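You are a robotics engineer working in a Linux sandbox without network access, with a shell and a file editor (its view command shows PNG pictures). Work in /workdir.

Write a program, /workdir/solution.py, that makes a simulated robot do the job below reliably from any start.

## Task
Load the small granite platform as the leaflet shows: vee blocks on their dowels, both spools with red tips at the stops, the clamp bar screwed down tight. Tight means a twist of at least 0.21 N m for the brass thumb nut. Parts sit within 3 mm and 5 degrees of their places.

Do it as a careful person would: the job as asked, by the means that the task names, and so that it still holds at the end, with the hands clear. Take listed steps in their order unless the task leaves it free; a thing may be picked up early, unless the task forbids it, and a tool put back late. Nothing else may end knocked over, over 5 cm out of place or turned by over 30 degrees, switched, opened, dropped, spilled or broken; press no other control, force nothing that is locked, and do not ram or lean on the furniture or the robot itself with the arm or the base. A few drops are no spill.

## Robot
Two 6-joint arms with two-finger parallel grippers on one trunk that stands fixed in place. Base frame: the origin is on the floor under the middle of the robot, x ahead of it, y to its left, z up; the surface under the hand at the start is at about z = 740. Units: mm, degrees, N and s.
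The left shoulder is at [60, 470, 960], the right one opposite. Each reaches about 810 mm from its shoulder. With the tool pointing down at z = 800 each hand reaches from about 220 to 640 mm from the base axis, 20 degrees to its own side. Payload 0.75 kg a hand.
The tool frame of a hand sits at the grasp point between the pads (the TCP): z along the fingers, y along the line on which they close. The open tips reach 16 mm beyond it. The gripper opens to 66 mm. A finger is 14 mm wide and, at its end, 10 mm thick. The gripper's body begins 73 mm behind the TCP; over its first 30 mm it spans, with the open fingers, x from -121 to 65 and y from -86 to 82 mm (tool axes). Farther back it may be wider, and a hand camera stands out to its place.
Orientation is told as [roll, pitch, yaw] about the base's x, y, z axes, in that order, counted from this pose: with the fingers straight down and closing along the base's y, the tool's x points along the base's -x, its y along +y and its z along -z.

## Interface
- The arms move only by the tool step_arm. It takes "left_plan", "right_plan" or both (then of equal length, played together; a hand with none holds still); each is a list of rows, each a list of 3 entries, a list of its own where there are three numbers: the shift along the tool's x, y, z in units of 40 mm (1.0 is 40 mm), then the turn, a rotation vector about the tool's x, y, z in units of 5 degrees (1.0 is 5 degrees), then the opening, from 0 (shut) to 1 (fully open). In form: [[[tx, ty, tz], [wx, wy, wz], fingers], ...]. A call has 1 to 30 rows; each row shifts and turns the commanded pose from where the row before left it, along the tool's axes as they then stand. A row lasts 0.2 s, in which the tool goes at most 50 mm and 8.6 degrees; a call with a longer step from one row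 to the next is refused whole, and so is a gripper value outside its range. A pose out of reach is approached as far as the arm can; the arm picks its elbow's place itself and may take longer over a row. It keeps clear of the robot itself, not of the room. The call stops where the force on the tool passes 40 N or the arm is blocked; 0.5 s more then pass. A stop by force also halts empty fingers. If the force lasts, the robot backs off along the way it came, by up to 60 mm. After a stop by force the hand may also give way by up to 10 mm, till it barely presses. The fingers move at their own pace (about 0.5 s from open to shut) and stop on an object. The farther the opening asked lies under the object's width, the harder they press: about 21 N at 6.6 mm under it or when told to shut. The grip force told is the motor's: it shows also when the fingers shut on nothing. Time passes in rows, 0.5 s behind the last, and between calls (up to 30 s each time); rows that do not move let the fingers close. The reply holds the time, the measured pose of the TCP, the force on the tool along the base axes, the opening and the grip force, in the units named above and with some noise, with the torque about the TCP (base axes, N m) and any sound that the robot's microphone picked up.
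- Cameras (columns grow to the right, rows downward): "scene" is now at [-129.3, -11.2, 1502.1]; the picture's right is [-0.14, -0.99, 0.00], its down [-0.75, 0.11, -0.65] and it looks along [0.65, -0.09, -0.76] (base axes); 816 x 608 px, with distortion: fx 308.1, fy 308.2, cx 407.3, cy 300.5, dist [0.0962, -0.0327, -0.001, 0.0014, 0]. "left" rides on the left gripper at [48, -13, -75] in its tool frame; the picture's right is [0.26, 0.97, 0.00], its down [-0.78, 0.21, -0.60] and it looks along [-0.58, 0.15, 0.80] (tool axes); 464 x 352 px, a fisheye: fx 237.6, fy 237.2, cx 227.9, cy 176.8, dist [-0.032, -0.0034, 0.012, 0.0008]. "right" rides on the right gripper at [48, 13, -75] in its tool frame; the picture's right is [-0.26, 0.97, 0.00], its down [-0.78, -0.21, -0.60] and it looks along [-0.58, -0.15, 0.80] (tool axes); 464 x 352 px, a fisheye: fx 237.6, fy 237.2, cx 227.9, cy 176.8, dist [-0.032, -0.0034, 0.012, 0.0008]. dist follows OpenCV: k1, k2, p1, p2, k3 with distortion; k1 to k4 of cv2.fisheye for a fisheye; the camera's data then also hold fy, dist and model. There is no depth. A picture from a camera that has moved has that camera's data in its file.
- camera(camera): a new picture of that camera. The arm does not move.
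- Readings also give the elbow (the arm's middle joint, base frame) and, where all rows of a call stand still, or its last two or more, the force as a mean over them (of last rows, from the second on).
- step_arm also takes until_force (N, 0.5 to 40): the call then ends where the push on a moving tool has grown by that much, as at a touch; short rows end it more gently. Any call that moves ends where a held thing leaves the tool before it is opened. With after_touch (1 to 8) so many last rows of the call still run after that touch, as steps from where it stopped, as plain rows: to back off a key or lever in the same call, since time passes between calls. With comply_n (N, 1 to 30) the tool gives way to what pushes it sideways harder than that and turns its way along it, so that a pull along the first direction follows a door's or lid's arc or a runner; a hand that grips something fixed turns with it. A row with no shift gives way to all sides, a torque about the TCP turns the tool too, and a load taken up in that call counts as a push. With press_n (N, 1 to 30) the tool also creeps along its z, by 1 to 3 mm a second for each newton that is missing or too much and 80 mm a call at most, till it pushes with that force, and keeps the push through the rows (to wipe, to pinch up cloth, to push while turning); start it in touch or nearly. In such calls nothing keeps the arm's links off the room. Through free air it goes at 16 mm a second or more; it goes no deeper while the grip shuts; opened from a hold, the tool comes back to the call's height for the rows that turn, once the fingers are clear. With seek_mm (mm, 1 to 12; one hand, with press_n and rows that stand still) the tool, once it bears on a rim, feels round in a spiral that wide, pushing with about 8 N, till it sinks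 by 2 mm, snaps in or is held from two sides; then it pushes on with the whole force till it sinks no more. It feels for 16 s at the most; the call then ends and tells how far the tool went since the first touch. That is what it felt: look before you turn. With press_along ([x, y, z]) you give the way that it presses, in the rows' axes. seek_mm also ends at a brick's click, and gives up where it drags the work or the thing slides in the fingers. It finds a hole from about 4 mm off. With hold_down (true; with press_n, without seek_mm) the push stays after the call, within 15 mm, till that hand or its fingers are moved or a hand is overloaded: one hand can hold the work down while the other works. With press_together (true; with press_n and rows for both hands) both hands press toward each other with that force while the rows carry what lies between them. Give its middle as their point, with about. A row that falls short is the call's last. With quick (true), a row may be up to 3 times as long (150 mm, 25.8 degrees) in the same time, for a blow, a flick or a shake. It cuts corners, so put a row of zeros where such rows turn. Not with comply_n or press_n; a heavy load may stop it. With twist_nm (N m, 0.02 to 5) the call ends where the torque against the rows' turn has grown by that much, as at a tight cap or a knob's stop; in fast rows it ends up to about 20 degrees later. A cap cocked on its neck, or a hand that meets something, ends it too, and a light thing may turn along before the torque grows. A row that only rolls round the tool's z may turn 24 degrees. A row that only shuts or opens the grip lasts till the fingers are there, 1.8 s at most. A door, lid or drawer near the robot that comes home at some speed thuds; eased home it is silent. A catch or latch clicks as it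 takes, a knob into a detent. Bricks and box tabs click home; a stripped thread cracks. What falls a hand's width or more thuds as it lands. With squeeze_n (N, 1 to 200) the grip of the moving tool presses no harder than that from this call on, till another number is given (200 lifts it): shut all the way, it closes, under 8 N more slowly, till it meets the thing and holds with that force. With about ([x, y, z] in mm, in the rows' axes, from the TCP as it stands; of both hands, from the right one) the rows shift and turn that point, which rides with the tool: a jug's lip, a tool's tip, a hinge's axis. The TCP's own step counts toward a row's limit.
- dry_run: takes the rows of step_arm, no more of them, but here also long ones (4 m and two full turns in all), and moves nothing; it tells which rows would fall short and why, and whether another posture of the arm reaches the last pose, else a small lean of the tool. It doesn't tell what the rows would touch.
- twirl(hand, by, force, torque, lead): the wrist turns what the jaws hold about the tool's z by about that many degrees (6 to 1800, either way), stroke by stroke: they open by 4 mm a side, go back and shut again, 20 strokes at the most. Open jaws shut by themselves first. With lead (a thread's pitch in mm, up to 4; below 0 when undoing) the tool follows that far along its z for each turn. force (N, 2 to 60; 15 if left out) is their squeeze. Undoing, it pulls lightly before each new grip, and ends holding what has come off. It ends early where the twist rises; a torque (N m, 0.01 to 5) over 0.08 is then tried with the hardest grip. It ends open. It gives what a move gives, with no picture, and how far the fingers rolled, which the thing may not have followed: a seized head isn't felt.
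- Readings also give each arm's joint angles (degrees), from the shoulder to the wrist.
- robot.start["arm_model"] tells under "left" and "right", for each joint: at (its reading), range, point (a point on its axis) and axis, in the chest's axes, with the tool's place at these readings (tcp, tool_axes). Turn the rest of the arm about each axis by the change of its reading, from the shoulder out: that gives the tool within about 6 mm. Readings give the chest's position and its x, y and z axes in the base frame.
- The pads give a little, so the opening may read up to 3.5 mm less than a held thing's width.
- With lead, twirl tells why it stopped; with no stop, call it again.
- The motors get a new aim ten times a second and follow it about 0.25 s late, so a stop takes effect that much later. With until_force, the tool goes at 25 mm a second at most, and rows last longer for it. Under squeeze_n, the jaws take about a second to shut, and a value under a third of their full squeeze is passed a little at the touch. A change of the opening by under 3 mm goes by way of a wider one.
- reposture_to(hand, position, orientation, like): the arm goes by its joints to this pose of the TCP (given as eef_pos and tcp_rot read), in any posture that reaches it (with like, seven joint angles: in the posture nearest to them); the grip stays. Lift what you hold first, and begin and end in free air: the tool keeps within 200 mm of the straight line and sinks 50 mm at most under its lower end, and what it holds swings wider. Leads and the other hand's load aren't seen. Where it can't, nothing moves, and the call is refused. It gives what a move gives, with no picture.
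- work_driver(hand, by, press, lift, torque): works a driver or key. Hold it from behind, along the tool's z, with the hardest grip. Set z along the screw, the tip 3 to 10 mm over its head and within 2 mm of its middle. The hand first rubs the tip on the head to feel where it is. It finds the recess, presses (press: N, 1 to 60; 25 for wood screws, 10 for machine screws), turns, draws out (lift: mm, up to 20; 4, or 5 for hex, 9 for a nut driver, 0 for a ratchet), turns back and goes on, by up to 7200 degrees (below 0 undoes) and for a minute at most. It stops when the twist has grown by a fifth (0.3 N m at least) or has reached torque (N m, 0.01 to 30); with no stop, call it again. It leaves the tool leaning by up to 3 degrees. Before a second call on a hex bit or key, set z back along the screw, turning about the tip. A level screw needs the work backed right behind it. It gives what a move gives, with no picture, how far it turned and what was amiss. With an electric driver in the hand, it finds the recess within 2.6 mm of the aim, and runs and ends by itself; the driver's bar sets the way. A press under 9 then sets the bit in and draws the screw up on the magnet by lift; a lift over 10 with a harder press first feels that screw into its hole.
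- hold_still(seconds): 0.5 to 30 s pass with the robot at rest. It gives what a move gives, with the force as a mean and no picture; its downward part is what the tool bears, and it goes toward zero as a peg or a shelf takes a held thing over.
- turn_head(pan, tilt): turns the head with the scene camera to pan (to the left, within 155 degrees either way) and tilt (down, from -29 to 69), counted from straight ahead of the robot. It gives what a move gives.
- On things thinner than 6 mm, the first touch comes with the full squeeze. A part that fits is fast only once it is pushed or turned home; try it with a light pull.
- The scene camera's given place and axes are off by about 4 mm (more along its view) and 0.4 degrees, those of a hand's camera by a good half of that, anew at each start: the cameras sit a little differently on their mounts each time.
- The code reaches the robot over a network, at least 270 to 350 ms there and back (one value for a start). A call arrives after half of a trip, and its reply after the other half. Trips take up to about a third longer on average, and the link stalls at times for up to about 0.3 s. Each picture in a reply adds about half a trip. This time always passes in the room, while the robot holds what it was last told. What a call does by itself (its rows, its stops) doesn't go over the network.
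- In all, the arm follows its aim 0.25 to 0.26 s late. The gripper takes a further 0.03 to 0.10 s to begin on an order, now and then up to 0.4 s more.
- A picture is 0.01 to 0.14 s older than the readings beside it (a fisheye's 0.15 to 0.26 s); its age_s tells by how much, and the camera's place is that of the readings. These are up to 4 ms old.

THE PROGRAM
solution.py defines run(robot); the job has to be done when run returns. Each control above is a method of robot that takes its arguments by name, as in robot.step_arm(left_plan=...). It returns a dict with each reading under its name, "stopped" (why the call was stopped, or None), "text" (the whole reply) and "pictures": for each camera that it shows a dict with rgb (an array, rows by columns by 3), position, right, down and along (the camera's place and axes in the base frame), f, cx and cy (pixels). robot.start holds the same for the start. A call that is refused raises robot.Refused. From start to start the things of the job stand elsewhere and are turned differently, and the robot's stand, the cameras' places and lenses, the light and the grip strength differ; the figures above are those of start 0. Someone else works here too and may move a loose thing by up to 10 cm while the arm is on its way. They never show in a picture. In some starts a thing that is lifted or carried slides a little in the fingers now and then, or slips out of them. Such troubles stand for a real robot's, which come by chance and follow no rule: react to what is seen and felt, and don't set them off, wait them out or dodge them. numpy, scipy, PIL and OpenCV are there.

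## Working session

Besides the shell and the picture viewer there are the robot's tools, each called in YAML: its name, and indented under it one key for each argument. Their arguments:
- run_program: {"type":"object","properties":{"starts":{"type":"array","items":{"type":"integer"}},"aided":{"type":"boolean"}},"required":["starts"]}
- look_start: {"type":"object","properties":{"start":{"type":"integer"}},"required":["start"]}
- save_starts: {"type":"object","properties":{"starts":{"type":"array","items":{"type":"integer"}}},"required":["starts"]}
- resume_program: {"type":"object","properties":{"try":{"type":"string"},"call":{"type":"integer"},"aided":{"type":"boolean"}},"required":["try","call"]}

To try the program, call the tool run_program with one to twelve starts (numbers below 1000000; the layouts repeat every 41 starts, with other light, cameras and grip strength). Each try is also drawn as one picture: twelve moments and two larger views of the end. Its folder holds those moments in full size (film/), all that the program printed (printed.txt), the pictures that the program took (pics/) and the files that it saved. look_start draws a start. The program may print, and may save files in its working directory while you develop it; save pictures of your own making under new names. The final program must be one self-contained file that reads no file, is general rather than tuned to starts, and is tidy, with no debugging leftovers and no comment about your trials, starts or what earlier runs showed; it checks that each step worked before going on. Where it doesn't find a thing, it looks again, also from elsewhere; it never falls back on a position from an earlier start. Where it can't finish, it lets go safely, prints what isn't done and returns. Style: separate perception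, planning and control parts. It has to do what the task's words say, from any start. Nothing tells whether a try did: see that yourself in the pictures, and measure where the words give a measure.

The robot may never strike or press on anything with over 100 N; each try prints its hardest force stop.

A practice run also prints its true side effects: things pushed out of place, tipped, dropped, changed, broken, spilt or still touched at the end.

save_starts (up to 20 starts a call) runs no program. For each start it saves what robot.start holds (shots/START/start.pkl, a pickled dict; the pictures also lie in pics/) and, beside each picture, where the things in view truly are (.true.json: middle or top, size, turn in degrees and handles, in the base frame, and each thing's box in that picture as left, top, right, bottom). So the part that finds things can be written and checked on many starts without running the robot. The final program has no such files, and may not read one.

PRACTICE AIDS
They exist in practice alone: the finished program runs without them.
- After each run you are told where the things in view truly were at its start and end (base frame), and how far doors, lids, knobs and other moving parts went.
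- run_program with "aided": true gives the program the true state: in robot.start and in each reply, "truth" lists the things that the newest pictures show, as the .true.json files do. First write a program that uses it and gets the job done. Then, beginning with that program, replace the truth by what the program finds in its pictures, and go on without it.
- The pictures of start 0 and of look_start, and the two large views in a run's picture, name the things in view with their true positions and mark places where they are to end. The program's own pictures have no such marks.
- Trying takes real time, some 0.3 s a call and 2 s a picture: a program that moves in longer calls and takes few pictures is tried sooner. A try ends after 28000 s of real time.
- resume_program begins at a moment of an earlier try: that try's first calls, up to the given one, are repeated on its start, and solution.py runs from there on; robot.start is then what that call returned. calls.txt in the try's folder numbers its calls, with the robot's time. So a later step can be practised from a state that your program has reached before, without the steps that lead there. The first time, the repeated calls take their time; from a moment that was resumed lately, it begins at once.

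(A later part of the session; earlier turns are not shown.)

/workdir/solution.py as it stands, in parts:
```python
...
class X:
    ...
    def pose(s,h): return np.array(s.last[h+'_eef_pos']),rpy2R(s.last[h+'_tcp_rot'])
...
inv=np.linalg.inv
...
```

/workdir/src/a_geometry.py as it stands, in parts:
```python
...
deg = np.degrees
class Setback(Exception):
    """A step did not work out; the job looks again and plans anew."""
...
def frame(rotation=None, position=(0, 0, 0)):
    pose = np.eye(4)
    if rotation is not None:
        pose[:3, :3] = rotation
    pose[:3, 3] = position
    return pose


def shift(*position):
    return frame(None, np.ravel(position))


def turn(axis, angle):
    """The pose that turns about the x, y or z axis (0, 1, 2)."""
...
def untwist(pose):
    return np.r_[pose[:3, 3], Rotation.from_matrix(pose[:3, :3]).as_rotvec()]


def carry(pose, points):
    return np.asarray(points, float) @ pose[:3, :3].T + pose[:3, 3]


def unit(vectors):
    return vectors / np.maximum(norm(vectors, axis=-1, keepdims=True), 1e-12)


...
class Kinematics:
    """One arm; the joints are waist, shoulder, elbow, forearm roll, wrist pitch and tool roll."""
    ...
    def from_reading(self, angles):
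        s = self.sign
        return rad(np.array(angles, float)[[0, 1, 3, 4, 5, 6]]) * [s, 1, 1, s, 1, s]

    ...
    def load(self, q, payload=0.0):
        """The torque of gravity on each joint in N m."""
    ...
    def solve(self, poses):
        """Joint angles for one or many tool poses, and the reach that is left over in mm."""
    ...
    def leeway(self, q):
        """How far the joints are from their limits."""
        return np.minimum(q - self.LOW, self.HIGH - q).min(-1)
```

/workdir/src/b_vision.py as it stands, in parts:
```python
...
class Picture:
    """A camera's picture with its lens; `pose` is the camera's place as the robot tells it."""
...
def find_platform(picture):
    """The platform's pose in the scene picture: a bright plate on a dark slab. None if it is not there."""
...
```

View /workdir/runs/007_start18/pics/000_scene.png

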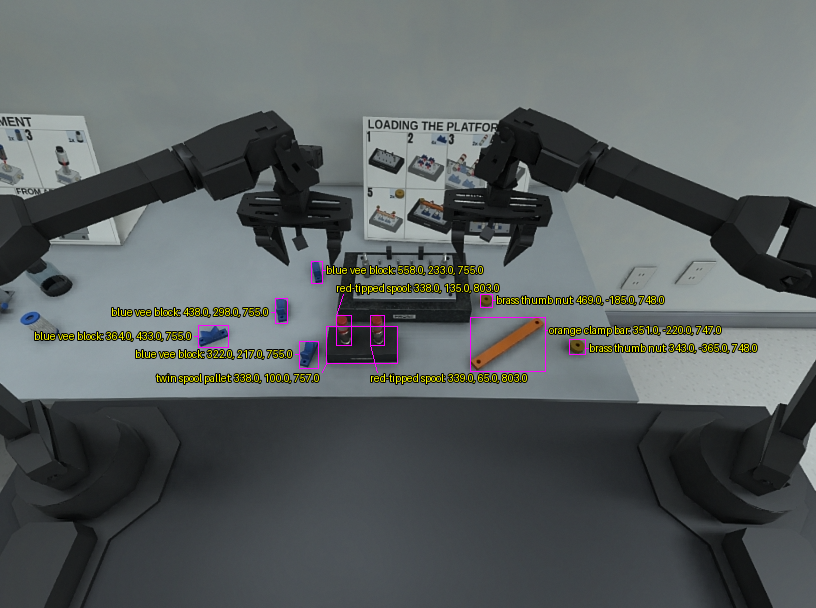

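View /workdir/runs/007_start18/pics/000_left.png

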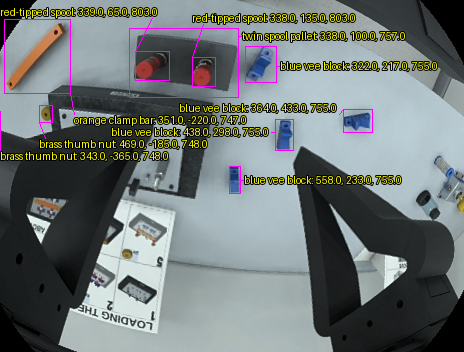

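```bash
cd /workdir; cat > dev/t2.py <<'E'
import pickle
exec(open('src/a_geometry.py').read())
np.set_printoptions(precision=2,suppress=True,linewidth=200)
K=Kinematics('right')
R0=np.diag([-1.,1,-1])
for tag,q,r in pickle.load(open('runs/006_start0/fr.pkl','rb')):
    T=frame(Rotation.from_euler('xyz',r['right_tcp_rot'],degrees=True).as_matrix()@R0,r['right_eef_pos'])
    q2,_=K.solve(T)
    qr=K.from_reading(r['right_joint angles'])
    print(tag,deg(q)[1].round(2),deg(qr-q),deg(q2-q),r['right_ft_force'],r['right_ft_torque'])
E
python3 dev/t2.py; cat runs/006_start0/printed.txt | cut -c1-900
```

```text
go 40.68 [ 0.4  -0.28  0.2   0.4   0.2   0.2 ] [ 0.37 -0.42  0.34  0.38  0.14  0.2 ] [-8.0, -2.6, 2.5] [-0.09, 0.13, 0.04]
st0 40.93 [ 0.15 -0.13 -0.15  0.45  0.15 -0.15] [ 0.13 -0.23 -0.02  0.41  0.1  -0.05] [-8.2, -3.1, 0.1] [0.0, -0.17, 0.0]
st0 41.18 [-0.1  -0.28 -0.4   0.6  -0.1  -0.4 ] [-0.12 -0.38 -0.27  0.59 -0.2  -0.33] [1.4, 0.2, 4.0] [-0.01, 0.03, 0.01]
st0 41.43 [-0.15 -0.43 -0.35  0.55 -0.25 -0.45] [-0.12 -0.52 -0.2   0.63 -0.37 -0.46] [0.7, 0.3, 3.0] [0.0, -0.12, -0.01]
st0 41.68 [-0.2  -0.18 -0.3   0.6   0.3  -0.5 ] [-0.18 -0.26 -0.17  0.58  0.24 -0.49] [-6.0, -2.2, 1.9] [-0.02, -0.19, 0.0]
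st0 41.93 [-0.25 -0.43 -0.15  0.65 -0.05 -0.75] [-0.23 -0.54  0.08  0.67 -0.18 -0.75] [1.2, 0.1, 3.5] [-0.07, 0.13, 0.05]
st0 42.18 [-0.2  -0.28 -0.3   0.6   0.2  -0.7 ] [-0.15 -0.38 -0.17  0.51  0.04 -0.55] [-5.1, -1.5, 1.9] [0.06, -0.15, -0.03]
st0 42.43 [-0.25 -0.43 -0.25  0.75  0.05 -0.45] [-0.21 -0.53 -0.12  0.78 -0.   -0.45] [-4.1, -1.8, 1.8] [0.08, -0.15, -0.03]
st0 42.68 [-0.2  -0.38 -0.4   0.6   0.2  -0.3 ] [-0.16 -0.44 -0.32  0.5   0.15 -0.13] [-2.8, -1.0, 2.5] [0.03, -0.14, -0.01]
st0 42.43 [ 0.15 -0.13 -0.15  0.75  0.45  0.05] [ 0.14 -0.19 -0.04  0.75  0.38  0.06] [-5.0, -1.8, 1.1] [-0.01, 0.06, -0.01]
st0 42.18 [ 0.2   0.12 -0.1   0.7   0.4  -0.4 ] [ 0.22  0.04  0.02  0.65  0.33 -0.32] [-4.4, -0.6, 1.6] [-0.06, 0.05, 0.01]
st0 41.93 [ 0.25  0.37  0.15  0.95  0.35 -0.45] [ 0.29  0.28  0.3   0.84  0.19 -0.28] [-4.1, -1.7, 0.8] [-0.04, 0.17, 0.01]
st0 41.68 [ 0.2   0.62 -0.4   1.    0.7  -0.4 ] [ 0.18  0.52 -0.28  1.01  0.59 -0.41] [-3.8, -0.8, -0.1] [-0.01, 0.13, -0.01]
st0 41.43 [ 0.05  0.87 -0.15  0.95  0.45 -0.55] [ 0.08  0.83 -0.16  1.    0.41 -0.45] [-1.8, -1.4, 0.2] [0.01, 0.15, 0.02]
st0 41.18 [ 0.2   1.12 -0.1   0.9   0.6  -0.3 ] [ 0.14  1.01 -0.04  0.95  0.57 -0.35] [-3.3, -0.8, -1.0] [0.04, 0.09, -0.05]
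st0 40.93 [ 0.15  1.37 -0.05  0.95  0.15 -0.45] [ 0.17  1.26  0.06  0.94  0.15 -0.39] [1.9, 1.5, -1.5] [-0.07, 0.13, 0.05]
st0 40.68 [ 0.3   1.52  0.    0.7   0.4  -0.2 ] [ 0.27  1.48  0.12  0.66  0.41 -0.22] [-0.9, 0.1, -2.5] [-0.01, 0.17, 0.01]
st0 40.43 [ 0.15  1.77 -0.15  0.75  0.65 -0.25] [ 0.18  1.69 -0.09  0.74  0.61 -0.22] [-2.2, 0.1, -3.1] [0.01, 0.05, -0.03]
st0 40.18 [ 0.3   1.92  0.    0.8   0.5  -0.2 ] [ 0.25  1.86  0.18  0.8   0.49 -0.21] [1.6, 1.9, -3.1] [0.03, 0.16, 0.0]
st0 39.93 [ 0.25  1.87  0.15  0.75  0.05 -0.45] [ 0.26  1.77  0.32  0.73 -0.04 -0.26] [7.0, 3.2, -3.1] [-0.09, 0.14, 0.02]
st0 39.68 [ 0.2   2.02 -0.1   1.    0.6  -0.4 ] [ 0.21  1.93  0.01  1.01  0.46 -0.39] [4.3, 2.4, -3.3] [-0.05, 0.14, 0.0]
st0 39.43 [ 0.25  2.17  0.05  1.05  0.55 -0.35] [ 0.19  2.04  0.19  1.02  0.4  -0.24] [0.7, 0.0, -4.4] [0.06, -0.11, -0.05]
st0 39.18 [ 0.3   1.92  0.2   0.9   0.4  -0.1 ] [ 0.25  1.88  0.32  0.9   0.36 -0.13] [2.7, 2.1, -4.6] [0.02, 0.1, -0.02]
st0 39.43 [-0.05  1.67  0.05  0.75 -0.05 -0.45] [-0.    1.59  0.18  0.68 -0.18 -0.36] [9.1, 3.4, -2.7] [-0.06, 0.13, 0.04]
st0 39.68 [-0.1   1.42 -0.2   0.7  -0.1  -0.5 ] [-0.1   1.31 -0.01  0.68 -0.16 -0.43] [5.5, 1.2, -1.6] [-0.05, -0.11, 0.05]
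st0 39.93 [-0.15  1.17 -0.25  0.65  0.05 -0.55] [-0.14  1.08 -0.18  0.65  0.03 -0.52] [5.4, 1.4, -2.1] [-0.03, -0.15, -0.03]
st0 40.18 [-0.1   0.92 -0.2   0.7  -0.2  -0.7 ] [-0.13  0.78 -0.01  0.69 -0.29 -0.66] [6.1, 1.4, -0.9] [-0.05, -0.01, 0.06]
st0 40.43 [-0.25  0.67 -0.25  0.85 -0.25 -0.65] [-0.28  0.58 -0.17  0.88 -0.26 -0.6 ] [6.2, 1.5, -1.0] [-0.02, -0.17, 0.01]
st0 40.68 [-0.2   0.42 -0.1   0.7  -0.2  -0.6 ] [-0.22  0.28  0.03  0.66 -0.33 -0.52] [2.7, 1.0, 0.1] [-0.01, -0.09, -0.01]
st0 40.93 [-0.25  0.17 -0.35  0.65  0.05 -0.55] [-0.25  0.1  -0.29  0.63 -0.06 -0.57] [0.4, -0.1, 0.2] [0.04, -0.19, 0.0]
st0 41.18 [-0.3  -0.08 -0.3   0.8  -0.1  -0.8 ] [-0.28 -0.13 -0.17  0.78 -0.21 -0.79] [3.4, 0.4, 1.7] [-0.02, -0.02, 0.0]
st0 41.43 [-0.15 -0.33 -0.25  0.75  0.35 -0.55] [-0.18 -0.35 -0.2   0.76  0.29 -0.48] [-6.4, -3.0, 1.2] [0.09, -0.15, -0.01]
st0 41.68 [-0.2  -0.48 -0.5   0.8   0.2  -0.7 ] [-0.23 -0.59 -0.29  0.87  0.05 -0.71] [0.2, -0.5, 2.4] [-0.01, -0.02, -0.01]
hold 41.68 [ 0.   -0.28 -0.4   0.7   0.2  -0.4 ] [-0.03 -0.38 -0.28  0.68  0.17 -0.3 ] [-2.0, -0.9, 1.9] [0.06, -0.12, -0.05]
hold 41.68 [ 0.   -0.18 -0.4   0.7   0.3  -0.4 ] [-0.01 -0.39 -0.08  0.75  0.09 -0.43] [-1.8, -0.6, 1.6] [0.09, -0.09, -0.01]
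big 37.68 [ 0.1   2.62 -0.6   1.    1.1  -0.1 ] [ 0.13  2.56 -0.53  0.97  1.06 -0.03] [0.5, 0.5, -4.0] [0.0, 0.19, -0.02]
wait 37.68 [ 0.1   2.52 -0.8   0.7   1.   -0.1 ] [ 0.12  2.51 -0.72  0.71  0.96 -0.02] [2.9, 1.6, -3.7] [-0.05, 0.21, 0.0]
big 33.68 [0.3  2.02 0.2  0.8  0.9  0.3 ] [0.25 1.93 0.27 0.77 0.82 0.36] [1.1, -0.1, -3.5] [0.0, 0.19, -0.01]
wait 33.68 [0.2  1.92 0.1  0.8  0.8  0.2 ] [0.22 1.88 0.19 0.77 0.78 0.21] [2.1, 1.5, -3.3] [0.01, 0.17, 0.0]
big 37.68 [-0.1  -0.58 -0.1   0.5  -0.2  -0.1 ] [-0.07 -0.67 -0.04  0.42 -0.29 -0.01] [1.0, -1.7, 1.8] [-0.04, -0.13, 0.05]
wait 37.68 [ 0.   -0.58  0.    0.5  -0.2   0.  ] [-0.06 -0.61  0.09  0.54 -0.19 -0.05] [0.0, 0.6, 1.6] [-0.02, -0.14, 0.0]
big 41.68 [-0.1  -0.78  0.2   0.7  -0.3  -0.4 ] [-0.07 -0.88  0.31  0.71 -0.47 -0.36] [-0.7, -1.2, 2.7] [-0.04, -0.17, -0.03]
wait 41.68 [-0.1  -0.68  0.2   0.9  -0.2  -0.5 ] [-0.08 -0.82  0.39  0.85 -0.33 -0.42] [-0.4, 1.4, 2.2] [-0.02, -0.1, 0.01]
go 15.0 [ 0.   1.1 -0.2  1.2 -0.3 -0.7] [ 0.05  0.98 -0.05  1.12 -0.5  -0.6 ] [6.1, 1.9, -4.2] [-0.05, 0.19, 0.0]
st1 15.25 [ 0.15  0.85 -0.15  0.85 -0.55 -0.35] [ 0.15  0.72 -0.09  0.83 -0.68 -0.29] [5.1, 1.7, -3.6] [-0.03, 0.04, -0.01]
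st1 15.5 [ 0.1  0.5 -0.2  0.8 -0.5 -0.6] [ 0.1   0.43 -0.1   0.76 -0.6  -0.51] [4.7, 0.8, -3.9] [0.06, -0.16, 0.07]
st1 15.75 [ 0.05  0.25 -0.35  0.85 -0.35 -0.85] [ 0.08  0.27 -0.28  0.78 -0.4  -0.78] [2.8, 0.6, -1.6] [0.03, -0.04, 0.03]
st1 16.0 [ 0.2  0.1 -0.4  0.9 -0.4 -0.4] [ 0.24 -0.05 -0.22  0.81 -0.45 -0.27] [3.3, 1.4, -1.0] [0.08, -0.13, -0.02]
st1 16.25 [ 0.15 -0.15 -0.15  0.65 -0.65 -0.55] [ 0.14 -0.28  0.02  0.67 -0.76 -0.5 ] [3.1, 1.0, -0.1] [0.01, -0.1, 0.04]
st1 16.5 [ 0.2 -0.4 -0.3  0.9 -0.5 -0.8] [ 0.17 -0.54 -0.16  0.8  -0.61 -0.71] [2.9, 0.0, 1.2] [0.01, -0.08, 0.02]
st1 16.75 [ 0.15 -0.65 -0.15  0.85 -0.65 -0.35] [ 0.16 -0.74 -0.06  0.82 -0.7  -0.28] [1.1, 0.0, 1.3] [0.12, -0.14, -0.11]
st1 17.0 [ 0.1 -0.9 -0.2  0.9 -0.5 -0.7] [ 0.11 -0.9  -0.13  0.85 -0.6  -0.71] [0.9, 0.0, 2.0] [0.07, -0.15, -0.01]
st1 16.75 [ 0.45 -0.65  0.05  1.15 -0.45 -0.55] [ 0.42 -0.65  0.16  1.15 -0.53 -0.54] [1.1, 0.5, 2.1] [-0.09, 0.13, 0.01]
st1 16.5 [ 0.5 -0.4  0.3  1.1 -0.3 -0.7] [ 0.52 -0.48  0.46  1.04 -0.4  -0.63] [-2.9, -0.9, 2.7] [-0.03, 0.15, 0.01]
st1 16.25 [ 0.55 -0.15  0.25  1.05 -0.55 -0.65] [ 0.61 -0.13  0.37  1.01 -0.66 -0.46] [-0.1, 0.4, -0.3] [-0.05, 0.17, -0.02]
st1 16.0 [ 0.3  0.1  0.1  1.  -0.1 -0.6] [ 0.34  0.04  0.2   1.08 -0.12 -0.55] [-3.6, -0.1, -1.2] [0.09, -0.13, -0.07]
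st1 15.75 [ 0.25  0.35  0.15  1.25 -0.05 -0.85] [ 0.25  0.27  0.28  1.15 -0.12 -0.66] [-1.9, 1.0, -1.6] [-0.1, 0.13, -0.03]
st1 15.5 [ 0.4  0.6  0.4  1.1  0.  -0.6] [ 0.39  0.49  0.46  1.04 -0.02 -0.51] [-1.6, 0.3, -3.4] [-0.01, 0.15, -0.01]
st1 15.25 [ 0.15  0.85  0.25  1.35  0.15 -0.95] [ 0.15  0.76  0.34  1.24  0.09 -0.88] [-0.3, -0.4, -3.8] [-0.04, 0.02, 0.01]
st1 15.0 [ 0.2  1.   0.3  1.2  0.  -0.6] [ 0.23  0.98  0.38  1.14 -0.12 -0.56] [-1.5, 0.4, -4.2] [-0.02, 0.07, -0.05]
st1 14.75 [ 0.35  1.05  0.35  1.15  0.05 -0.95] [ 0.3   1.    0.43  1.18 -0.11 -0.9 ] [0.2, 0.1, -4.8] [-0.01, 0.04, -0.04]
st1 14.5 [ 0.4  1.2  0.2  1.2  0.1 -0.7] [ 0.41  1.06  0.34  1.18  0.05 -0.65] [0.1, 0.6, -5.0] [-0.07, 0.12, -0.07]
st1 14.25 [ 0.45  1.25  0.35  1.35 -0.15 -0.55] [ 0.48  1.15  0.44  1.27 -0.14 -0.42] [-0.8, 1.2, -5.4] [0.01, 0.02, -0.02]
st1 14.0 [ 0.5  1.1  0.5  1.  -0.2 -0.5] [ 0.46  1.05  0.64  0.96 -0.37 -0.45] [-0.2, 0.9, -4.2] [-0.05, 0.14, -0.04]
st1 13.75 [ 0.25  1.25  0.25  1.15 -0.05 -0.65] [ 0.2   1.22  0.39  1.22 -0.13 -0.7 ] [-1.2, 0.4, -5.7] [0.03, 0.04, -0.03]
st1 13.5 [ 0.4  1.2  0.3  1.  -0.2 -0.6] [ 0.45  1.06  0.5   0.9  -0.31 -0.46] [-1.2, 0.6, -4.9] [-0.01, 0.01, -0.01]
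st1 13.75 [ 0.05  0.85  0.05  0.95 -0.45 -1.05] [ 0.13  0.82  0.16  0.82 -0.53 -0.81] [2.8, 2.2, -3.9] [-0.09, 0.14, 0.05]
st1 14.0 [-0.1  0.6 -0.1  1.1 -0.4 -1. ] [-0.05  0.6   0.02  1.03 -0.47 -0.8 ] [1.1, -0.4, -3.6] [0.03, -0.14, 0.0]
st1 14.25 [-0.05  0.35 -0.25  1.05 -0.55 -1.05] [-0.12  0.32 -0.16  1.05 -0.72 -0.99] [2.4, 0.7, -0.2] [-0.02, -0.06, 0.03]
st1 14.5 [ 0.2  0.1 -0.3  0.9 -0.6 -0.8] [ 0.15  0.08 -0.22  0.79 -0.59 -0.73] [2.8, 0.0, -0.1] [0.06, -0.17, 0.02]
st1 14.75 [ 0.05 -0.05 -0.35  1.05 -0.25 -0.55] [ 0.05 -0.13 -0.32  1.08 -0.38 -0.58] [1.1, -0.7, -0.1] [0.05, -0.16, 0.01]
st1 15.0 [-0.1 -0.3 -0.4  1.1 -0.5 -1. ] [-0.16 -0.4  -0.31  1.11 -0.6  -0.94] [1.4, -0.1, 2.3] [0.03, -0.14, 0.01]
st1 15.25 [ 0.05 -0.55 -0.25  0.85 -0.75 -0.55] [ 0.   -0.69 -0.04  0.83 -0.85 -0.57] [1.8, -0.7, 2.1] [0.09, -0.13, -0.04]
st1 15.5 [ 0.  -0.7 -0.3  0.7 -0.5 -0.8] [ 0.03 -0.78 -0.19  0.63 -0.55 -0.61] [0.2, -1.1, 3.0] [0.07, -0.16, -0.01]
st1 15.75 [ 0.15 -0.55 -0.35  0.75 -0.45 -0.85] [ 0.11 -0.62 -0.27  0.69 -0.54 -0.82] [1.0, -0.7, 0.7] [0.04, -0.17, 0.06]
st1 16.0 [ 0.2 -0.6 -0.3  0.8 -0.3 -0.6] [ 0.18 -0.6  -0.23  0.8  -0.38 -0.59] [0.4, -1.8, 2.6] [0.03, -0.14, 0.03]
hold 16.0 [ 0.3 -0.5 -0.2  0.8 -0.2 -0.6] [ 0.3  -0.53 -0.13  0.84 -0.33 -0.62] [-0.2, -1.4, 0.7] [0.05, -0.13, 0.06]
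hold 16.0 [ 0.3 -0.4 -0.2  0.8 -0.2 -0.6] [ 0.38 -0.45 -0.11  0.8  -0.3  -0.52] [-0.6, -1.0, 2.0] [0.01, -0.07, 0.02]
big 12.0 [ 0.3  1.2  0.6  1.5 -0.2 -0.9] [ 0.36  1.02  0.73  1.43 -0.23 -0.73] [0.1, 0.6, -5.0] [-0.03, 0.15, -0.05]
wait 12.0 [ 0.2  1.   0.4  1.5 -0.2 -1. ] [ 0.24  0.92  0.62  1.36 -0.33 -0.7 ] [0.6, 1.3, -5.6] [0.0, 0.08, -0.04]
big 8.0 [ 0.2  0.8  0.8  1.9  0.2 -1.3] [ 0.21  0.75  0.95  1.86  0.16 -1.21] [-0.8, 0.3, -5.1] [-0.07, 0.16, 0.01]
wait 8.0 [ 0.1  0.7  0.7  1.5  0.  -1.2] [ 0.13  0.64  0.86  1.48  0.   -1.07] [0.9, -0.9, -3.8] [-0.05, 0.12, -0.06]
big 12.0 [-0.1 -0.8  0.1  0.9 -1.  -0.8] [-0.15 -0.91  0.27  0.9  -1.11 -0.87] [0.4, -0.7, 2.4] [0.02, -0.17, 0.03]
wait 12.0 [-0.  -0.7  0.3  0.9 -1.  -0.8] [-0.04 -0.79  0.36  0.95 -1.   -0.79] [0.5, -0.5, 2.1] [0.03, -0.16, 0.03]
big 16.0 [-0.1 -0.9  0.3  1.  -1.  -1.2] [-0.01 -0.95  0.35  0.92 -1.02 -1.07] [1.0, -0.4, 2.3] [0.08, -0.15, 0.04]
wait 16.0 [ 0.  -0.8  0.3  1.  -0.9 -0.9] [-0.02 -0.85  0.4   1.01 -0.94 -0.87] [0.6, -0.4, 2.8] [0.08, -0.16, 0.05]
left t 2.1 cmd [ 300.  400. 1000.] [0. 0. 0.] err [ 2.8 -2.8 -1.9] [-0.1  0.8 -0.3] F [6.6, -1.5, 2.0] T [0.1, 0.21, 0.01] op 66.1 None [] [16.5, -18.1, 0.0, 120.8, 0.3, 78.1, 16.1]
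right t 129.2 cmd [ 500. -400.  850.] [0. 0. 0.] err [-6.9  5.6 -2.1] [0.9 0.1 0.3] F [-7.0, -2.1, 1.4] T [-0.04, -0.08, 0.02] op 66.0 None [] [9.5, 25.7, 0.0, 95.8, 1.0, 58.4, 8.7]
right t 130.4 cmd [ 540. -400.  800.] [0. 0. 0.] err [-6.   5.7  1.2] [ 0.8  0.2 -0. ] F [-8.2, -0.5, 1.8] T [-0.05, 0.18, 0.03] op 0.0 None [] [8.7, 37.0, 0.0, 85.8, 0.9, 57.3, 8.2]
clock: 135.0
left_eef_pos: [301.3, 399.6, 1000.0]
left_tcp_rot: [-0.6, 0.0, 0.0]
left_ft_force: [0.4, 0.6, -0.2]
left_ft_torque: [-0.01, 0.04, 0.01]
left_opening: 66.1
left_grasp_force: 0.0
left_joint angles: [15.8, -19.2, 0.0, 121.3, 0.6, 77.7, 15.6]
left_elbow: [18.2, 481.2, 1261.8]
right_eef_pos: [540.1, -396.0, 755.9]
right_tcp_rot: [1.0, -0.5, -0.1]
right_ft_force: [0.4, 0.3, 5.1]
right_ft_torque: [-0.09, -0.14, -0.03]
right_opening: 0.0
right_grasp_force: 16.0
right_joint angles: [8.4, 42.6, 0.0, 85.4, 1.1, 51.4, 7.7]
right_elbow: [305.4, -431.7, 1140.2]
right joints allow a turn about the tool's z of: [160.0, -180.0]
chest position: [-0.2, 0.1, 960.0]
chest axes: [[1.0, 0.0, 0.0002], [0.0, 1.0, -0.0001], [-0.0002, 0.0001, 1.0]]
head pan, tilt: [-8.3, 49.3]
stopped in row 19 (right hand): the force on the tool changed by as much as was asked; the commanded pose now lies on the row's line, as far along as the tool got
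right t 135.0 cmd [ 540. -400.  800.] [0. 0. 0.] err [  0.1   4.  -44.1] [ 1.  -0.5 -0.1] F [0.4, 0.3, 5.1] T [-0.09, -0.14, -0.03] op 0.0 stopped in row 19 (right hand): the force on the tool changed by as much as was asked; the commanded pose now lies on the row's line, as far along as the tool got [] [8.4, 42.6, 0.0, 85.4, 1.1, 51.4, 7.7]
right t 137.8 cmd [ 540. -400.  800.] [0. 0. 0.] err [  0.    4.1 -44. ] [ 1.  -0.5 -0.1] F [0.8, 0.0, 2.2] T [-0.05, 0.07, 0.03] op 0.0 None [] [8.4, 42.6, 0.0, 85.4, 1.1, 51.4, 7.7]
2.0 [540.0, -395.9, 756.0] [1.0, -0.5, -0.1] [-0.3, -1.4, 3.5] None
2.0 [540.2, -395.9, 755.9] [1.0, -0.6, -0.1] [-1.7, -0.2, 5.0] None
2.0 [540.3, -396.0, 755.7] [1.0, -0.7, -0.1] [-1.4, -1.4, 8.8] None
2.0 [540.3, -396.0, 755.7] [1.0, -0.7, -0.1] [-6.2, -0.8, 10.9] None
2.0 [540.3, -396.0, 755.6] [1.0, -0.7, -0.1] [-8.6, -1.7, 12.1] None
-2.0 [540.4, -396.0, 755.6] [1.0, -0.7, -0.1] [-4.0, -1.3, 13.2] None
-2.0 [540.3, -396.0, 755.6] [1.0, -0.7, -0.1] [-3.3, -1.1, 10.5] None
-2.0 [540.3, -396.0, 755.7] [1.0, -0.7, -0.1] [-2.7, -0.4, 9.0] None
-2.0 [540.2, -395.9, 755.9] [1.0, -0.7, -0.1] [-5.5, 0.1, 6.0] None
-2.0 [540.2, -395.9, 756.0] [1.0, -0.7, -0.1] [1.2, 0.0, 1.9] None
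-2.0 [540.1, -395.9, 756.1] [1.0, -0.7, -0.1] [3.0, 0.3, -0.1] None
-2.0 [539.3, -396.0, 756.2] [1.0, -0.5, -0.1] [-1.7, 0.7, -1.8] None
-2.0 [538.4, -395.9, 756.4] [0.9, -0.2, -0.1] [-1.4, -0.9, -2.2] None
-2.0 [537.7, -396.3, 756.7] [0.9, 0.0, -0.1] [-0.6, 0.3, -2.7] None
-2.0 [537.8, -396.3, 757.0] [0.9, 0.0, -0.1] [4.3, 1.0, -2.6] None
-10.0 [535.0, -396.4, 761.3] [0.8, 0.8, -0.1] [3.0, 0.4, -4.2] None
-10.0 [534.8, -396.5, 771.2] [0.8, 0.9, -0.1] [1.7, 1.0, -5.2] None
-10.0 [534.0, -396.6, 780.9] [0.8, 1.0, -0.1] [-0.3, 0.6, -5.2] None
[531.1, -399.9, 823.9] [-0.3, 3.0, 0.1] 157.7 None
{'stopped': None, 'text': 'right hand would fall short: row 1 (row 1: joint 2 at its end (1 is at the shoulder); short by 85.0 mm and 0.0 degrees; no clear posture reaches the last pose from here)', 'right hand would fall short': 'row 1 (row 1: joint 2 at its end (1 is at the shoulder); short by 85.0 mm and 0.0 degrees; no clear posture reaches the last pose from here)', 'pictures': {}}
```

```bash
cd /workdir; mkdir -p old; cat > dev/build.sh <<'E'
#!/bin/bash
# build.sh [extra files...]: concatenates src/*.py and extras into solution.py
cd /workdir; cat src/*.py "$@" > solution.py; python3 -m py_compile solution.py && echo built $(wc -l < solution.py) lines
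E
chmod +x dev/build.sh
cat > src/d_control.py <<'E'


# ======================================================================================
# Control
# ======================================================================================

class Link:
    """The robot with its newest readings."""

    def __init__(self, robot):
        self.robot, self.readings = robot, dict(robot.start)

    def call(self, name, **arguments):
        try:
            reply = getattr(self.robot, name)(**arguments)
        except self.robot.Refused as refusal:
            raise Setback(f'{name} was refused: {refusal}') from None
        self.readings.update(reply)
        return reply

    def picture(self, camera):
        return Picture(self.call('camera', camera=camera)['pictures'][camera])


class Arm:
    """Moves one arm along joint paths and makes up for the friction in its joints."""

    def __init__(self, link, side):
        self.link, self.side, self.model = link, side, Kinematics(side)
        self.slack = np.zeros(6)        # how far each motor's aim is ahead of its joint
        self.fingers = 1.0

    def reading(self, name):
        return np.array(self.link.readings[f'{self.side}_{name}'], float)

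    @property
    def read_pose(self):
        rotation = Rotation.from_euler('xyz', self.reading('tcp_rot'), degrees=True).as_matrix()
        return frame(rotation * [-1, 1, -1], self.reading('eef_pos'))

    @property
    def q(self):
        return self.model.solve(self.read_pose)[0]

    def friction(self, q):
        """How far an aim has to be ahead before the joint slides."""
        return rad([0.15, 0.45, 0.2, 0.15, 0.25, 0.15] + np.abs(self.model.load(q)) * [0, 0.075, 0, 0, 0, 0])

    def send(self, aims, **options):
        """Play a list of aims as rows; the first one is where the motors aim now."""
        poses = [self.model.pose(aim) for aim in aims]
        steps = [untwist(inv(a) @ b) for a, b in zip(poses, poses[1:])]
        rows = [[(s[:3] / 40).tolist(), (deg(s[3:]) / 5).tolist(), float(self.fingers)] for s in steps]
        for k in range(0, len(rows), 30):
            stopped = self.link.call('step_arm', **{self.side + '_plan': rows[k:k + 30]}, **options)['stopped']
            if stopped:
                return stopped
        return None

    def follow(self, waypoints, pace=30.0, **options):
        """Go through joint waypoints at about `pace` mm a row."""
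        at = self.q
        aims = [at + self.slack]
        for goal in waypoints:
            ways = [self.model.pose(at + (goal - at) * s) for s in np.linspace(0, 1, 7)]
            steps = np.array([untwist(inv(a) @ b) for a, b in zip(ways, ways[1:])])
            size = 6 * max(norm(steps[:, :3], axis=1).max(), 250 * norm(steps[:, 3:], axis=1).max())
            count = int(max(size, 200 * np.abs(goal - at).max()) / pace) + 1
            for k in range(1, count + 1):
                q = at + (goal - at) * k / count
                band = self.friction(q)
                self.slack = np.clip(self.slack + np.clip(8 * (goal - at) / count, -band, band), -band, band)
                aims.append(q + self.slack)
            at = goal
        return self.send(aims, **options)

    def nudge(self, change):
        """Move the joints by a small amount."""
        q = self.q
        band = self.friction(q)
        slack = np.clip(self.slack + change * band / rad(0.03), -band, band)
        stopped = self.send([q + self.slack, q + change + slack])
        self.slack = np.clip(slack + q + change - self.q, -band, band)
        return stopped

    def set_fingers(self, opening, **options):
        self.fingers = float(np.clip(opening / FULL_OPENING, 0, 1))
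        return self.send([self.q + self.slack] * 2, **options)
E
cat > dev/x1.py <<'E'

import pickle,time
np.set_printoptions(precision=2,suppress=True,linewidth=220)
def tool_pose(p,tilt,az,roll):
    return shift(p)@turn(2,rad(az))@turn(1,-rad(tilt))@turn(2,rad(roll))@frame(np.diag([-1.,1,-1]))
def run(robot):
    L=Link(robot);A={s:Arm(L,s) for s in('left','right')};log=[]
    park={s:A[s].model.solve(tool_pose([300,-400*A[s].model.sign,1000],0,0,0))[0] for s in A}
    for s in A: A[s].follow([park[s]])
    sc=L.picture('scene');W=find_platform(sc);print(W)
    rng=np.random.default_rng(1)
    for s,a in A.items():
        n=0;sg=a.model.sign
        while n<24:
            near=n%2==0
            p=np.array([rng.uniform(400,540),rng.uniform(-100,100)-40*sg,rng.uniform(930,990)]) if near else np.array([rng.uniform(280,560),-sg*rng.uniform(-30,400),rng.uniform(910,1000)])
            T=tool_pose(p,rng.uniform(0,40),rng.uniform(-30,100)*sg,rng.uniform(-90,90))
            q,left=a.model.solve(T)
            if left<10 or a.model.leeway(q)<rad(8):continue
            C=T@shift(48,13*sg,-75);look=T[:3,:3]@[-.58,-.15*sg,.8]
            if unit(W[:3,3]-C[:3,3])@look<np.cos(rad(28)) or unit(W[:3,3]-C[:3,3])@T[:3,2]<np.cos(rad(55)):continue
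            q0=a.q
            pts=np.concatenate([carry(a.model.pose(q0+(q-q0)*t),np.r_[box(-115,60,-80,80,-135,-75),box(-5,5,-40,40,0,16)]) for t in np.linspace(0,1,20)])
            if pts[:,2].min()<895 or pts[:,0].max()>W[0,3]+150:continue
            t0=time.time();st=a.follow([q]);t1=time.time()
            print(s,n,'q',deg(q),'err',deg(a.q-q),'slack',deg(a.slack),st,round(t1-t0,1),L.readings['clock'])
            if n%4==0:
                for k in range(6):
                    e=q-a.q;a.nudge(e);print('    nudge',deg(a.q-q),untwist(inv(T)@a.read_pose)[:3],deg(a.slack))
                for k in range(4):
                    a.set_fingers(66);print('    rest ',deg(a.q-q),untwist(inv(T)@a.read_pose)[:3])
            r=L.call('camera',camera=s);log.append((s,r['pictures'][s],dict(L.readings,pictures=None),a.slack.copy()));n+=1
        a.follow([park[s]])
    for s,a in A.items():
        for o in (66,45,25,5):
            a.set_fingers(o);r=L.call('camera',camera=s);log.append((s,r['pictures'][s],dict(L.readings,pictures=None),a.slack.copy()))
    pickle.dump((W,log),open('log.pkl','wb'))
E
dev/build.sh dev/x1.py
```

```text
built 646 lines
```

run_program:
  starts: [18,6]

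```text
start 18: the simulator could not run this start; take another

start 6: the simulator could not run this start; take another
```

```bash
cd /workdir; ls runs; for d in runs/008* runs/009*; do echo $d; ls -la $d; cat $d/printed.txt 2>/dev/null | tail -20; tail -5 $d/calls.txt 2>/dev/null; done; ps aux | head -20
cat > /tmp/chk.py <<'E'
exec(open('/workdir/solution.py').read())
W=shift(500,14,802);rng=np.random.default_rng(1)
for s in ('left','right'):
  m=Kinematics(s);sg=m.sign
  for near in (1,0):
    c=[0,0,0,0]
    for i in range(3000):
        p=np.array([rng.uniform(400,540),rng.uniform(-100,100)-40*sg,rng.uniform(930,990)]) if near else np.array([rng.uniform(280,560),-sg*rng.uniform(-30,400),rng.uniform(910,1000)])
        T=tool_pose(p,rng.uniform(0,40),rng.uniform(-30,100)*sg,rng.uniform(-90,90))
        q,left=m.solve(T);c[0]+=1
        if left<10 or m.leeway(q)<rad(8):continue
        c[1]+=1
        C=T@shift(48,13*sg,-75);look=T[:3,:3]@[-.58,-.15*sg,.8]
        if unit(W[:3,3]-C[:3,3])@look<np.cos(rad(28)) or unit(W[:3,3]-C[:3,3])@T[:3,2]<np.cos(rad(55)):continue
        c[2]+=1
        pts=carry(T,np.r_[box(-115,60,-80,80,-135,-75),box(-5,5,-40,40,0,16)])
        if pts[:,2].min()<895 or pts[:,0].max()>W[0,3]+150:continue
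        c[3]+=1
    print(s,near,c)
E
timeout 60 python3 /tmp/chk.py
```

```text
002_start1
003_start0
004_start0
005_start0
006_start0
007_start18
008_start18
008_start6
runs/008_start18
total 56
drwxr-xr-x  4 agent agent  4096 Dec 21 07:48 .
drwxr-xr-x 10 agent agent  4096 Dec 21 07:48 ..
drwxr-xr-x  2 agent agent  4096 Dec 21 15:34 .link
drwxr-xr-x  2 agent agent  4096 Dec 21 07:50 pics
-rw-r--r--  1 agent agent  4509 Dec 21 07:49 printed.txt
-rw-r--r--  1 agent agent 31343 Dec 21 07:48 solution.py
    rest  [-0.02 -0.06 -0.1   0.15 -0.28 -0.14] [-0.92  1.85 -0.87]
    rest  [ 0.02  0.   -0.17  0.12 -0.28 -0.09] [-0.78  2.11 -0.53]
    rest  [ 0.05  0.05 -0.2   0.01 -0.2   0.02] [-0.61  1.96 -0.31]
    rest  [ 0.03  0.03 -0.11  0.15 -0.23 -0.06] [-0.29  1.56 -0.14]
left 5 q [ -8.12 -18.12 126.   -11.5   62.37  71.17] err [ 0.44 -0.47 -0.07 -1.06 -0.28  1.04] slack [ 0.15 -0.69  0.2  -0.15  0.25  0.15] None 2.4 58.7
left 6 q [-47.15  28.97  74.88   9.76  60.74 -28.31] err [-0.08  0.71  0.39  0.12  0.31  0.14] slack [-0.15  1.07 -0.2   0.15 -0.25 -0.15] None 3.9 62.9
left 7 q [-55.8   15.5   89.98  -5.22  59.77   0.23] err [-0.09  0.21 -0.47  0.57 -0.23 -0.77] slack [-0.15 -0.98  0.2  -0.15 -0.25  0.15] None 2.3 65.4
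left 8 q [-45.27   9.06 103.1    5.51  37.17 -30.04] err [ 0.07  0.15 -0.2  -0.63  0.14  0.86] slack [ 0.15 -0.93  0.2   0.15 -0.25 -0.15] None 2.4 68.1
    nudge [ 0.11 -0.02  0.   -0.33  0.04  0.43] [ 0.02  0.33 -0.08] [-0.15 -0.91  0.2   0.15 -0.25 -0.15]
    nudge [-0.02 -0.06  0.3   0.17 -0.2  -0.62] [1.15 0.67 0.5 ] [-0.13 -0.31 -0.12 -0.02 -0.05  0.15]
    nudge [-0.08 -0.05  0.36 -0.05 -0.26 -0.08] [ 1.88 -0.1   0.71] [ 0.05  0.93 -0.2  -0.1   0.25  0.15]
    nudge [ 0.09 -0.08  0.23  0.3   0.27  0.22] [1.48 2.34 0.2 ] [ 0.06  0.93 -0.2  -0.15 -0.02 -0.07]
    nudge [ 0.06 -0.02 -0.01  0.22  0.13 -0.04] [-0.22  1.   -0.2 ] [-0.15  0.93 -0.19 -0.15 -0.25 -0.11]
    nudge [-0.06 -0.04  0.01  0.08 -0.12 -0.27] [-0.33 -0.53 -0.29] [-0.09  0.93 -0.11 -0.15 -0.13  0.15]
    rest  [-0.09 -0.05  0.03  0.19 -0.22 -0.36] [-0.51 -0.7  -0.27]
    rest  [-0.08 -0.03 -0.01  0.1  -0.2  -0.2 ] [-0.6  -0.9  -0.29]
    rest  [-0.09  0.01 -0.06  0.1  -0.19 -0.21] [-0.74 -1.05 -0.19]
    rest  [-0.07  0.   -0.06 -0.06 -0.24 -0.05] [-0.83 -1.25 -0.21]
left 9 q [-60.82   3.49 114.6   39.11  44.39  12.16] err [-0.18 -0.23 -0.05  0.84  0.2  -1.11] slack [-0.15 -0.86  0.2   0.15  0.25  0.15] None 4.2 82.8
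left 10 q [-37.61  32.29  73.35 -23.6   49.39 -28.56] err [-0.15  0.42  0.3   0.23  0.58  0.09] slack [ 0.15  1.1  -0.2  -0.15  0.25 -0.15] None 4.6 87.7
runs/008_start6
total 56
drwxr-xr-x  4 agent agent  4096 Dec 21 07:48 .
drwxr-xr-x 10 agent agent  4096 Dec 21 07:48 ..
drwxr-xr-x  2 agent agent  4096 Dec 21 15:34 .link
drwxr-xr-x  2 agent agent  4096 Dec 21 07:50 pics
-rw-r--r--  1 agent agent  6041 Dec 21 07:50 printed.txt
-rw-r--r--  1 agent agent 31343 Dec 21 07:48 solution.py
    rest  [-0.08  0.06 -0.15  0.3   0.3  -0.16] [-0.24 -0.22 -0.31]
    rest  [-0.07  0.02 -0.13  0.21  0.25 -0.14] [-0.12 -0.29 -0.51]
    rest  [-0.07  0.06 -0.21  0.2   0.28 -0.13] [ 0.02 -0.44 -0.41]
    rest  [-0.11  0.02 -0.13  0.32  0.2  -0.25] [ 0.14 -0.51 -0.61]
left 9 q [ -8.12 -18.12 126.   -11.5   62.37  71.17] err [ 0.69  0.34 -0.46 -1.12  0.34  1.14] slack [ 0.15 -0.69  0.2  -0.15  0.25  0.15] None 6.9 84.2
left 10 q [-47.15  28.97  74.88   9.76  60.74 -28.31] err [-0.12  0.21  1.07  0.38 -0.44 -0.07] slack [-0.15  1.07 -0.2   0.15 -0.25 -0.15] None 4.2 88.2
left 11 q [-55.8   15.5   89.98  -5.22  59.77   0.23] err [-0.15  0.14 -0.52  0.91 -0.2  -0.9 ] slack [-0.15 -0.98  0.2  -0.15 -0.25  0.15] None 2.5 90.4
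left 12 q [-45.27   9.06 103.1    5.51  37.17 -30.04] err [ 0.08  0.11 -0.34 -1.35  0.77  1.42] slack [ 0.15 -0.93  0.2   0.15 -0.25 -0.15] None 1.9 92.9
    nudge [ 0.07 -0.1   0.21 -0.05 -0.62 -0.  ] [-1.03 -0.17 -0.08] [-0.15 -0.83 -0.01  0.15  0.25 -0.15]
    nudge [-0.02 -0.02  0.27  0.32  0.05 -0.41] [1.64 1.36 0.66] [-0.13  0.93 -0.2  -0.15  0.2   0.15]
    nudge [-0.04  0.01  0.3   0.34 -0.49 -0.46] [0.42 0.37 0.97] [-0.01  0.92 -0.2  -0.15  0.25  0.15]
    nudge [-0.03  0.05  0.03  0.15 -0.32 -0.28] [-0.62 -0.32  0.41] [ 0.15  0.62 -0.2  -0.15  0.25  0.15]
    nudge [ 0.03  0.04 -0.15 -0.36  0.04  0.57] [-0.48 -0.77 -0.15] [ 0.12 -0.82 -0.05  0.15  0.21 -0.15]
    nudge [ 0.14 -0.22 -0.06 -0.44 -0.05  0.61] [-1.52 -0.3  -1.76] [-0.15 -0.71  0.2   0.15 -0.06 -0.15]
    rest  [ 0.16 -0.24 -0.09 -0.26 -0.02  0.14] [-1.94  0.06 -1.95]
    rest  [ 0.09 -0.24 -0.1  -0.21  0.    0.05] [-1.8  -0.34 -2.06]
    rest  [ 0.09 -0.26 -0.12 -0.21  0.04  0.05] [-1.9  -0.37 -2.23]
    rest  [ 0.06 -0.3  -0.09 -0.11 -0.03 -0.04] [-2.07 -0.52 -2.46]
left 13 q [-60.82   3.49 114.6   39.11  44.39  12.16] err [ 0.12 -0.18 -0.09  0.57 -0.13 -0.43] slack [-0.15 -0.86  0.2   0.15  0.25  0.15] None 2.3 106.8
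left 14 q [-37.61  32.29  73.35 -23.6   49.39 -28.56] err [-0.1   0.6  -0.05  0.27  0.71  0.19] slack [ 0.15  1.1  -0.2  -0.15  0.25 -0.15] None 3.1 111.4
runs/009*
USER       PID %CPU %MEM    VSZ   RSS TTY      STAT START   TIME COMMAND
root         1  0.3  0.3  66932 12740 ?        S<Ll 06:59   1:36 /process_api --firecracker-init --addr 0.0.0.0:2024 --max-ws-buffer-size 32768 --block-local-connections --log-vsock-port 5002 --control-vsock-port 5001 --listen-vsock-port 2024 --tcp-readiness-only --auth-required
root         2  0.0  0.0      0     0 ?        S    06:59   0:00 [kthreadd]
root         3  0.0  0.0      0     0 ?        S    06:59   0:00 [pool_workqueue_release]
root         4  0.0  0.0      0     0 ?        I<   06:59   0:00 [kworker/R-rcu_gp]
root         5  0.0  0.0      0     0 ?        I<   06:59   0:00 [kworker/R-sync_wq]
root         6  0.0  0.0      0     0 ?        I<   06:59   0:00 [kworker/R-kvfree_rcu_reclaim]
root         7  0.0  0.0      0     0 ?        I<   06:59   0:00 [kworker/R-slub_flushwq]
root         8  0.0  0.0      0     0 ?        I<   06:59   0:00 [kworker/R-netns]
root        10  0.0  0.0      0     0 ?        I<   06:59   0:00 [kworker/0:0H-events_highpri]
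root        11  0.0  0.0      0     0 ?        I    06:59   0:00 [kworker/0:1-cgroup_pidlist_destroy]
root        12  0.0  0.0      0     0 ?        I    06:59   0:00 [kworker/u8:0-flush-254:0]
root        13  0.0  0.0      0     0 ?        I<   06:59   0:00 [kworker/R-mm_percpu_wq]
root        14  0.0  0.0      0     0 ?        S    06:59   0:00 [ksoftirqd/0]
root        15  0.0  0.0      0     0 ?        I    06:59   0:01 [rcu_preempt]
root        16  0.0  0.0      0     0 ?        S    06:59   0:00 [rcu_exp_par_gp_kthread_worker/0]
root        17  0.0  0.0      0     0 ?        S    06:59   0:00 [rcu_exp_gp_kthread_worker]
root        18  0.0  0.0      0     0 ?        S    06:59   0:00 [migration/0]
root        19  0.0  0.0      0     0 ?        I<   06:59   0:00 [kworker/R-vmap_drain]
root        20  0.0  0.0      0     0 ?        I<   06:59   0:00 [kworker/R-vmap_drain_helpers]
left 1 [3000, 1860, 752, 750]
left 0 [3000, 2711, 1073, 946]
right 1 [3000, 1849, 764, 759]
right 0 [3000, 2706, 1030, 915]ls: cannot access 'runs/009*': No such file or directory
```

```bash
cd /workdir; cat > /tmp/chk.py <<'E'
exec(open('/workdir/solution.py').read())
m=Kinematics('left')
for e in ([0]*6,[-0.15,0.42,0.3,0.23,0.58,0.09],[-0.1,0.6,-0.05,0.27,0.71,0.19]):
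    q=rad(np.array([-37.61,32.29,73.35,-23.6,49.39,-28.56])+e)
    pts=carry(m.pose(q),np.r_[box(-115,60,-80,80,-135,-75),box(-5,5,-40,40,0,16)]);print(pts[:,2].min(),pts[:,0].max())
E
timeout 60 python3 /tmp/chk.py; cat runs/008_start18/printed.txt | head -30; ls runs/008_start18/pics | head -40; cat runs/008_start18/pics/*left.json | head -c 1200
```

```text
897.0099837888511 589.9104741351753
890.2395890866296 587.7546898687747
890.4703724340294 589.031692755288
[[  1.     0.01  -0.   496.13]
 [ -0.01   1.    -0.     8.3 ]
 [  0.     0.     1.   802.  ]
 [  0.     0.     0.     1.  ]]
left 0 q [-51.1   43.59  45.93   0.84  59.43 -76.75] err [-0.24  0.64  0.84  0.72  0.13 -0.22] slack [-0.15  1.17 -0.2   0.15 -0.25 -0.15] None 8.7 16.4
    nudge [ 0.08  0.45  0.07 -0.32 -0.35  0.06] [0.49 1.77 4.74] [ 0.07 -1.17 -0.2   0.15  0.1   0.09]
    nudge [ 0.09 -0.27 -0.04 -0.37 -0.63  0.11] [-0.89 -3.88 -2.84] [-0.15 -0.9  -0.16  0.15  0.25 -0.15]
    nudge [-0.16 -0.34  0.07  0.57  0.31 -0.33] [-0.01 -0.49 -3.09] [ 0.01  1.17  0.05 -0.15 -0.06  0.15]
    nudge [-0.13 -0.33  0.17  0.08 -0.02 -0.26] [ 0.93 -1.17 -2.49] [ 0.15  1.17 -0.2  -0.15 -0.23  0.15]
    nudge [ 0.06 -0.05  0.08 -0.32 -0.    0.4 ] [ 0.3   0.14 -0.12] [ 0.09  1.17 -0.2   0.15 -0.05 -0.15]
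    nudge [ 0.06  0.3  -0.35 -0.32  0.27  0.48] [0.41 0.47 1.42] [-0.15  0.86  0.15  0.15 -0.25 -0.15]
    rest  [ 0.05  0.33 -0.39 -0.32  0.29  0.48] [0.46 0.39 1.46]
    rest  [ 0.05  0.33 -0.39 -0.32  0.29  0.48] [0.46 0.39 1.46]
    rest  [ 0.06  0.38 -0.48 -0.32  0.33  0.48] [0.42 0.28 1.54]
    rest  [ 0.05  0.4  -0.51 -0.32  0.33  0.47] [0.48 0.25 1.66]
left 1 q [-37.4  -14.57 133.82 -15.27  33.84  40.66] err [ 0.27 -0.46  0.31 -1.08 -0.78  0.73] slack [ 0.15 -0.72  0.2  -0.15 -0.25  0.15] None 3.9 31.9
left 2 q [-41.84  31.42  62.     3.55  72.4    9.62] err [ 0.05  0.05  1.11 -0.05 -0.03  0.3 ] slack [-0.15  1.1  -0.2   0.15  0.25 -0.15] None 2.7 35.4
left 3 q [-62.79  21.86  84.73  10.83  66.   -69.67] err [-0.03  0.87 -1.15  0.52  0.17 -0.22] slack [-0.15 -1.01  0.2   0.15 -0.25 -0.15] None 2.3 38.9
left 4 q [-43.11  22.18  86.45   3.74  40.77  56.22] err [-0.09  0.01  0.1  -0.17  0.01 -0.37] slack [ 0.15 -1.03  0.2  -0.15 -0.25  0.15] None 3.9 43.6
    nudge [ 0.04 -0.04  0.21 -0.17  0.15  0.49] [ 0.96 -1.64  0.39] [ 0.11 -0.99 -0.2   0.15 -0.25 -0.15]
    nudge [ 0.11 -0.08  0.17 -0.   -0.24  0.47] [ 0.88  0.52 -0.07] [-0.15  0.47 -0.2   0.15 -0.01 -0.15]
    nudge [ 0.09 -0.1   0.14  0.15  0.09 -0.09] [ 1.46 -0.09 -0.32] [-0.15  1.03 -0.2   0.    0.16 -0.06]
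    nudge [-0.06 -0.08 -0.15 -0.01  0.14 -0.22] [-0.99  0.67 -1.24] [-0.09  1.03 -0.05 -0.14 -0.25  0.15]
    nudge [-0.08 -0.08 -0.19 -0.04 -0.27 -0.14] [-2.12  1.94 -1.31] [ 0.15  1.03  0.2  -0.04  0.02  0.15]
    nudge [-0.04 -0.06 -0.17  0.16 -0.21 -0.16] [-1.18  2.01 -1.06] [ 0.15  1.03  0.2  -0.01  0.25  0.15]
    rest  [-0.02 -0.06 -0.1   0.15 -0.28 -0.14] [-0.92  1.85 -0.87]
    rest  [ 0.02  0.   -0.17  0.12 -0.28 -0.09] [-0.78  2.11 -0.53]
    rest  [ 0.05  0.05 -0.2   0.01 -0.2   0.02] [-0.61  1.96 -0.31]
    rest  [ 0.03  0.03 -0.11  0.15 -0.23 -0.06] [-0.29  1.56 -0.14]
left 5 q [ -8.12 -18.12 126.   -11.5   62.37  71.17] err [ 0.44 -0.47 -0.07 -1.06 -0.28  1.04] slack [ 0.15 -0.69  0.2  -0.15  0.25  0.15] None 2.4 58.7
000_left.json
000_left.png
000_right.json
000_right.png
000_scene.json
000_scene.png
004_scene.json
004_scene.png
019_left.json
019_left.png
021_left.json
021_left.png
024_left.json
024_left.png
026_left.json
026_left.png
041_left.json
041_left.png
043_left.json
043_left.png
046_left.json
046_left.png
048_left.json
048_left.png
062_left.json
062_left.png
065_left.json
065_left.png
067_left.json
067_left.png
{"position": [268.6, 147.5, 1127.1], "right": [-0.2562, 0.9666, 0.0087], "down": [0.779, 0.201, 0.5939], "along": [0.5724, 0.159, -0.8045], "f": 237.6, "cx": 227.9, "cy": 176.8, "fy": 237.2, "dist": [-0.032, -0.0034, 0.012, 0.0008], "model": "fisheye", "age_s": 0.191}{"position": [409.9, -40.2, 1030.5], "right": [-0.5514, 0.6572, -0.5138], "down": [0.4189, 0.7507, 0.5107], "along": [0.7214, 0.0664, -0.6893], "f": 237.6, "cx": 227.9, "cy": 176.8, "fy": 237.2, "dist": [-0.032, -0.0034, 0.012, 0.0008], "model": "fisheye", "age_s": 0.194}{"position": [261.9, 306.4, 986.6], "right": [0.7934, 0.6083, -0.024], "down": [0.2572, -0.2991, 0.9189], "along":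 [0.5518, -0.7352, -0.3938], "f": 237.6, "cx": 227.9, "cy": 176.8, "fy": 237.2, "dist": [-0.032, -0.0034, 0.012, 0.0008], "model": "fisheye", "age_s": 0.198}{"position": [426.3, 147.6, 1028.3], "right": [0.6039, 0.796, 0.0411], "down": [0.4931, -0.4136, 0.7653], "along": [0.6262, -0.442, -0.6423], "f": 237.6, "cx": 227.9, "cy": 176.8, "fy": 237.2, "dist": [-0.032, -0.0034, 0.012, 0.0008], "model": "fisheye", "age_s": 0.192}{"position": [251.1, 40.3, 998.5], "right": [-0.3002, 0.9478, -0.108], "down": [0.6095, 0.2776, 0.7426], "along": [0.73
```

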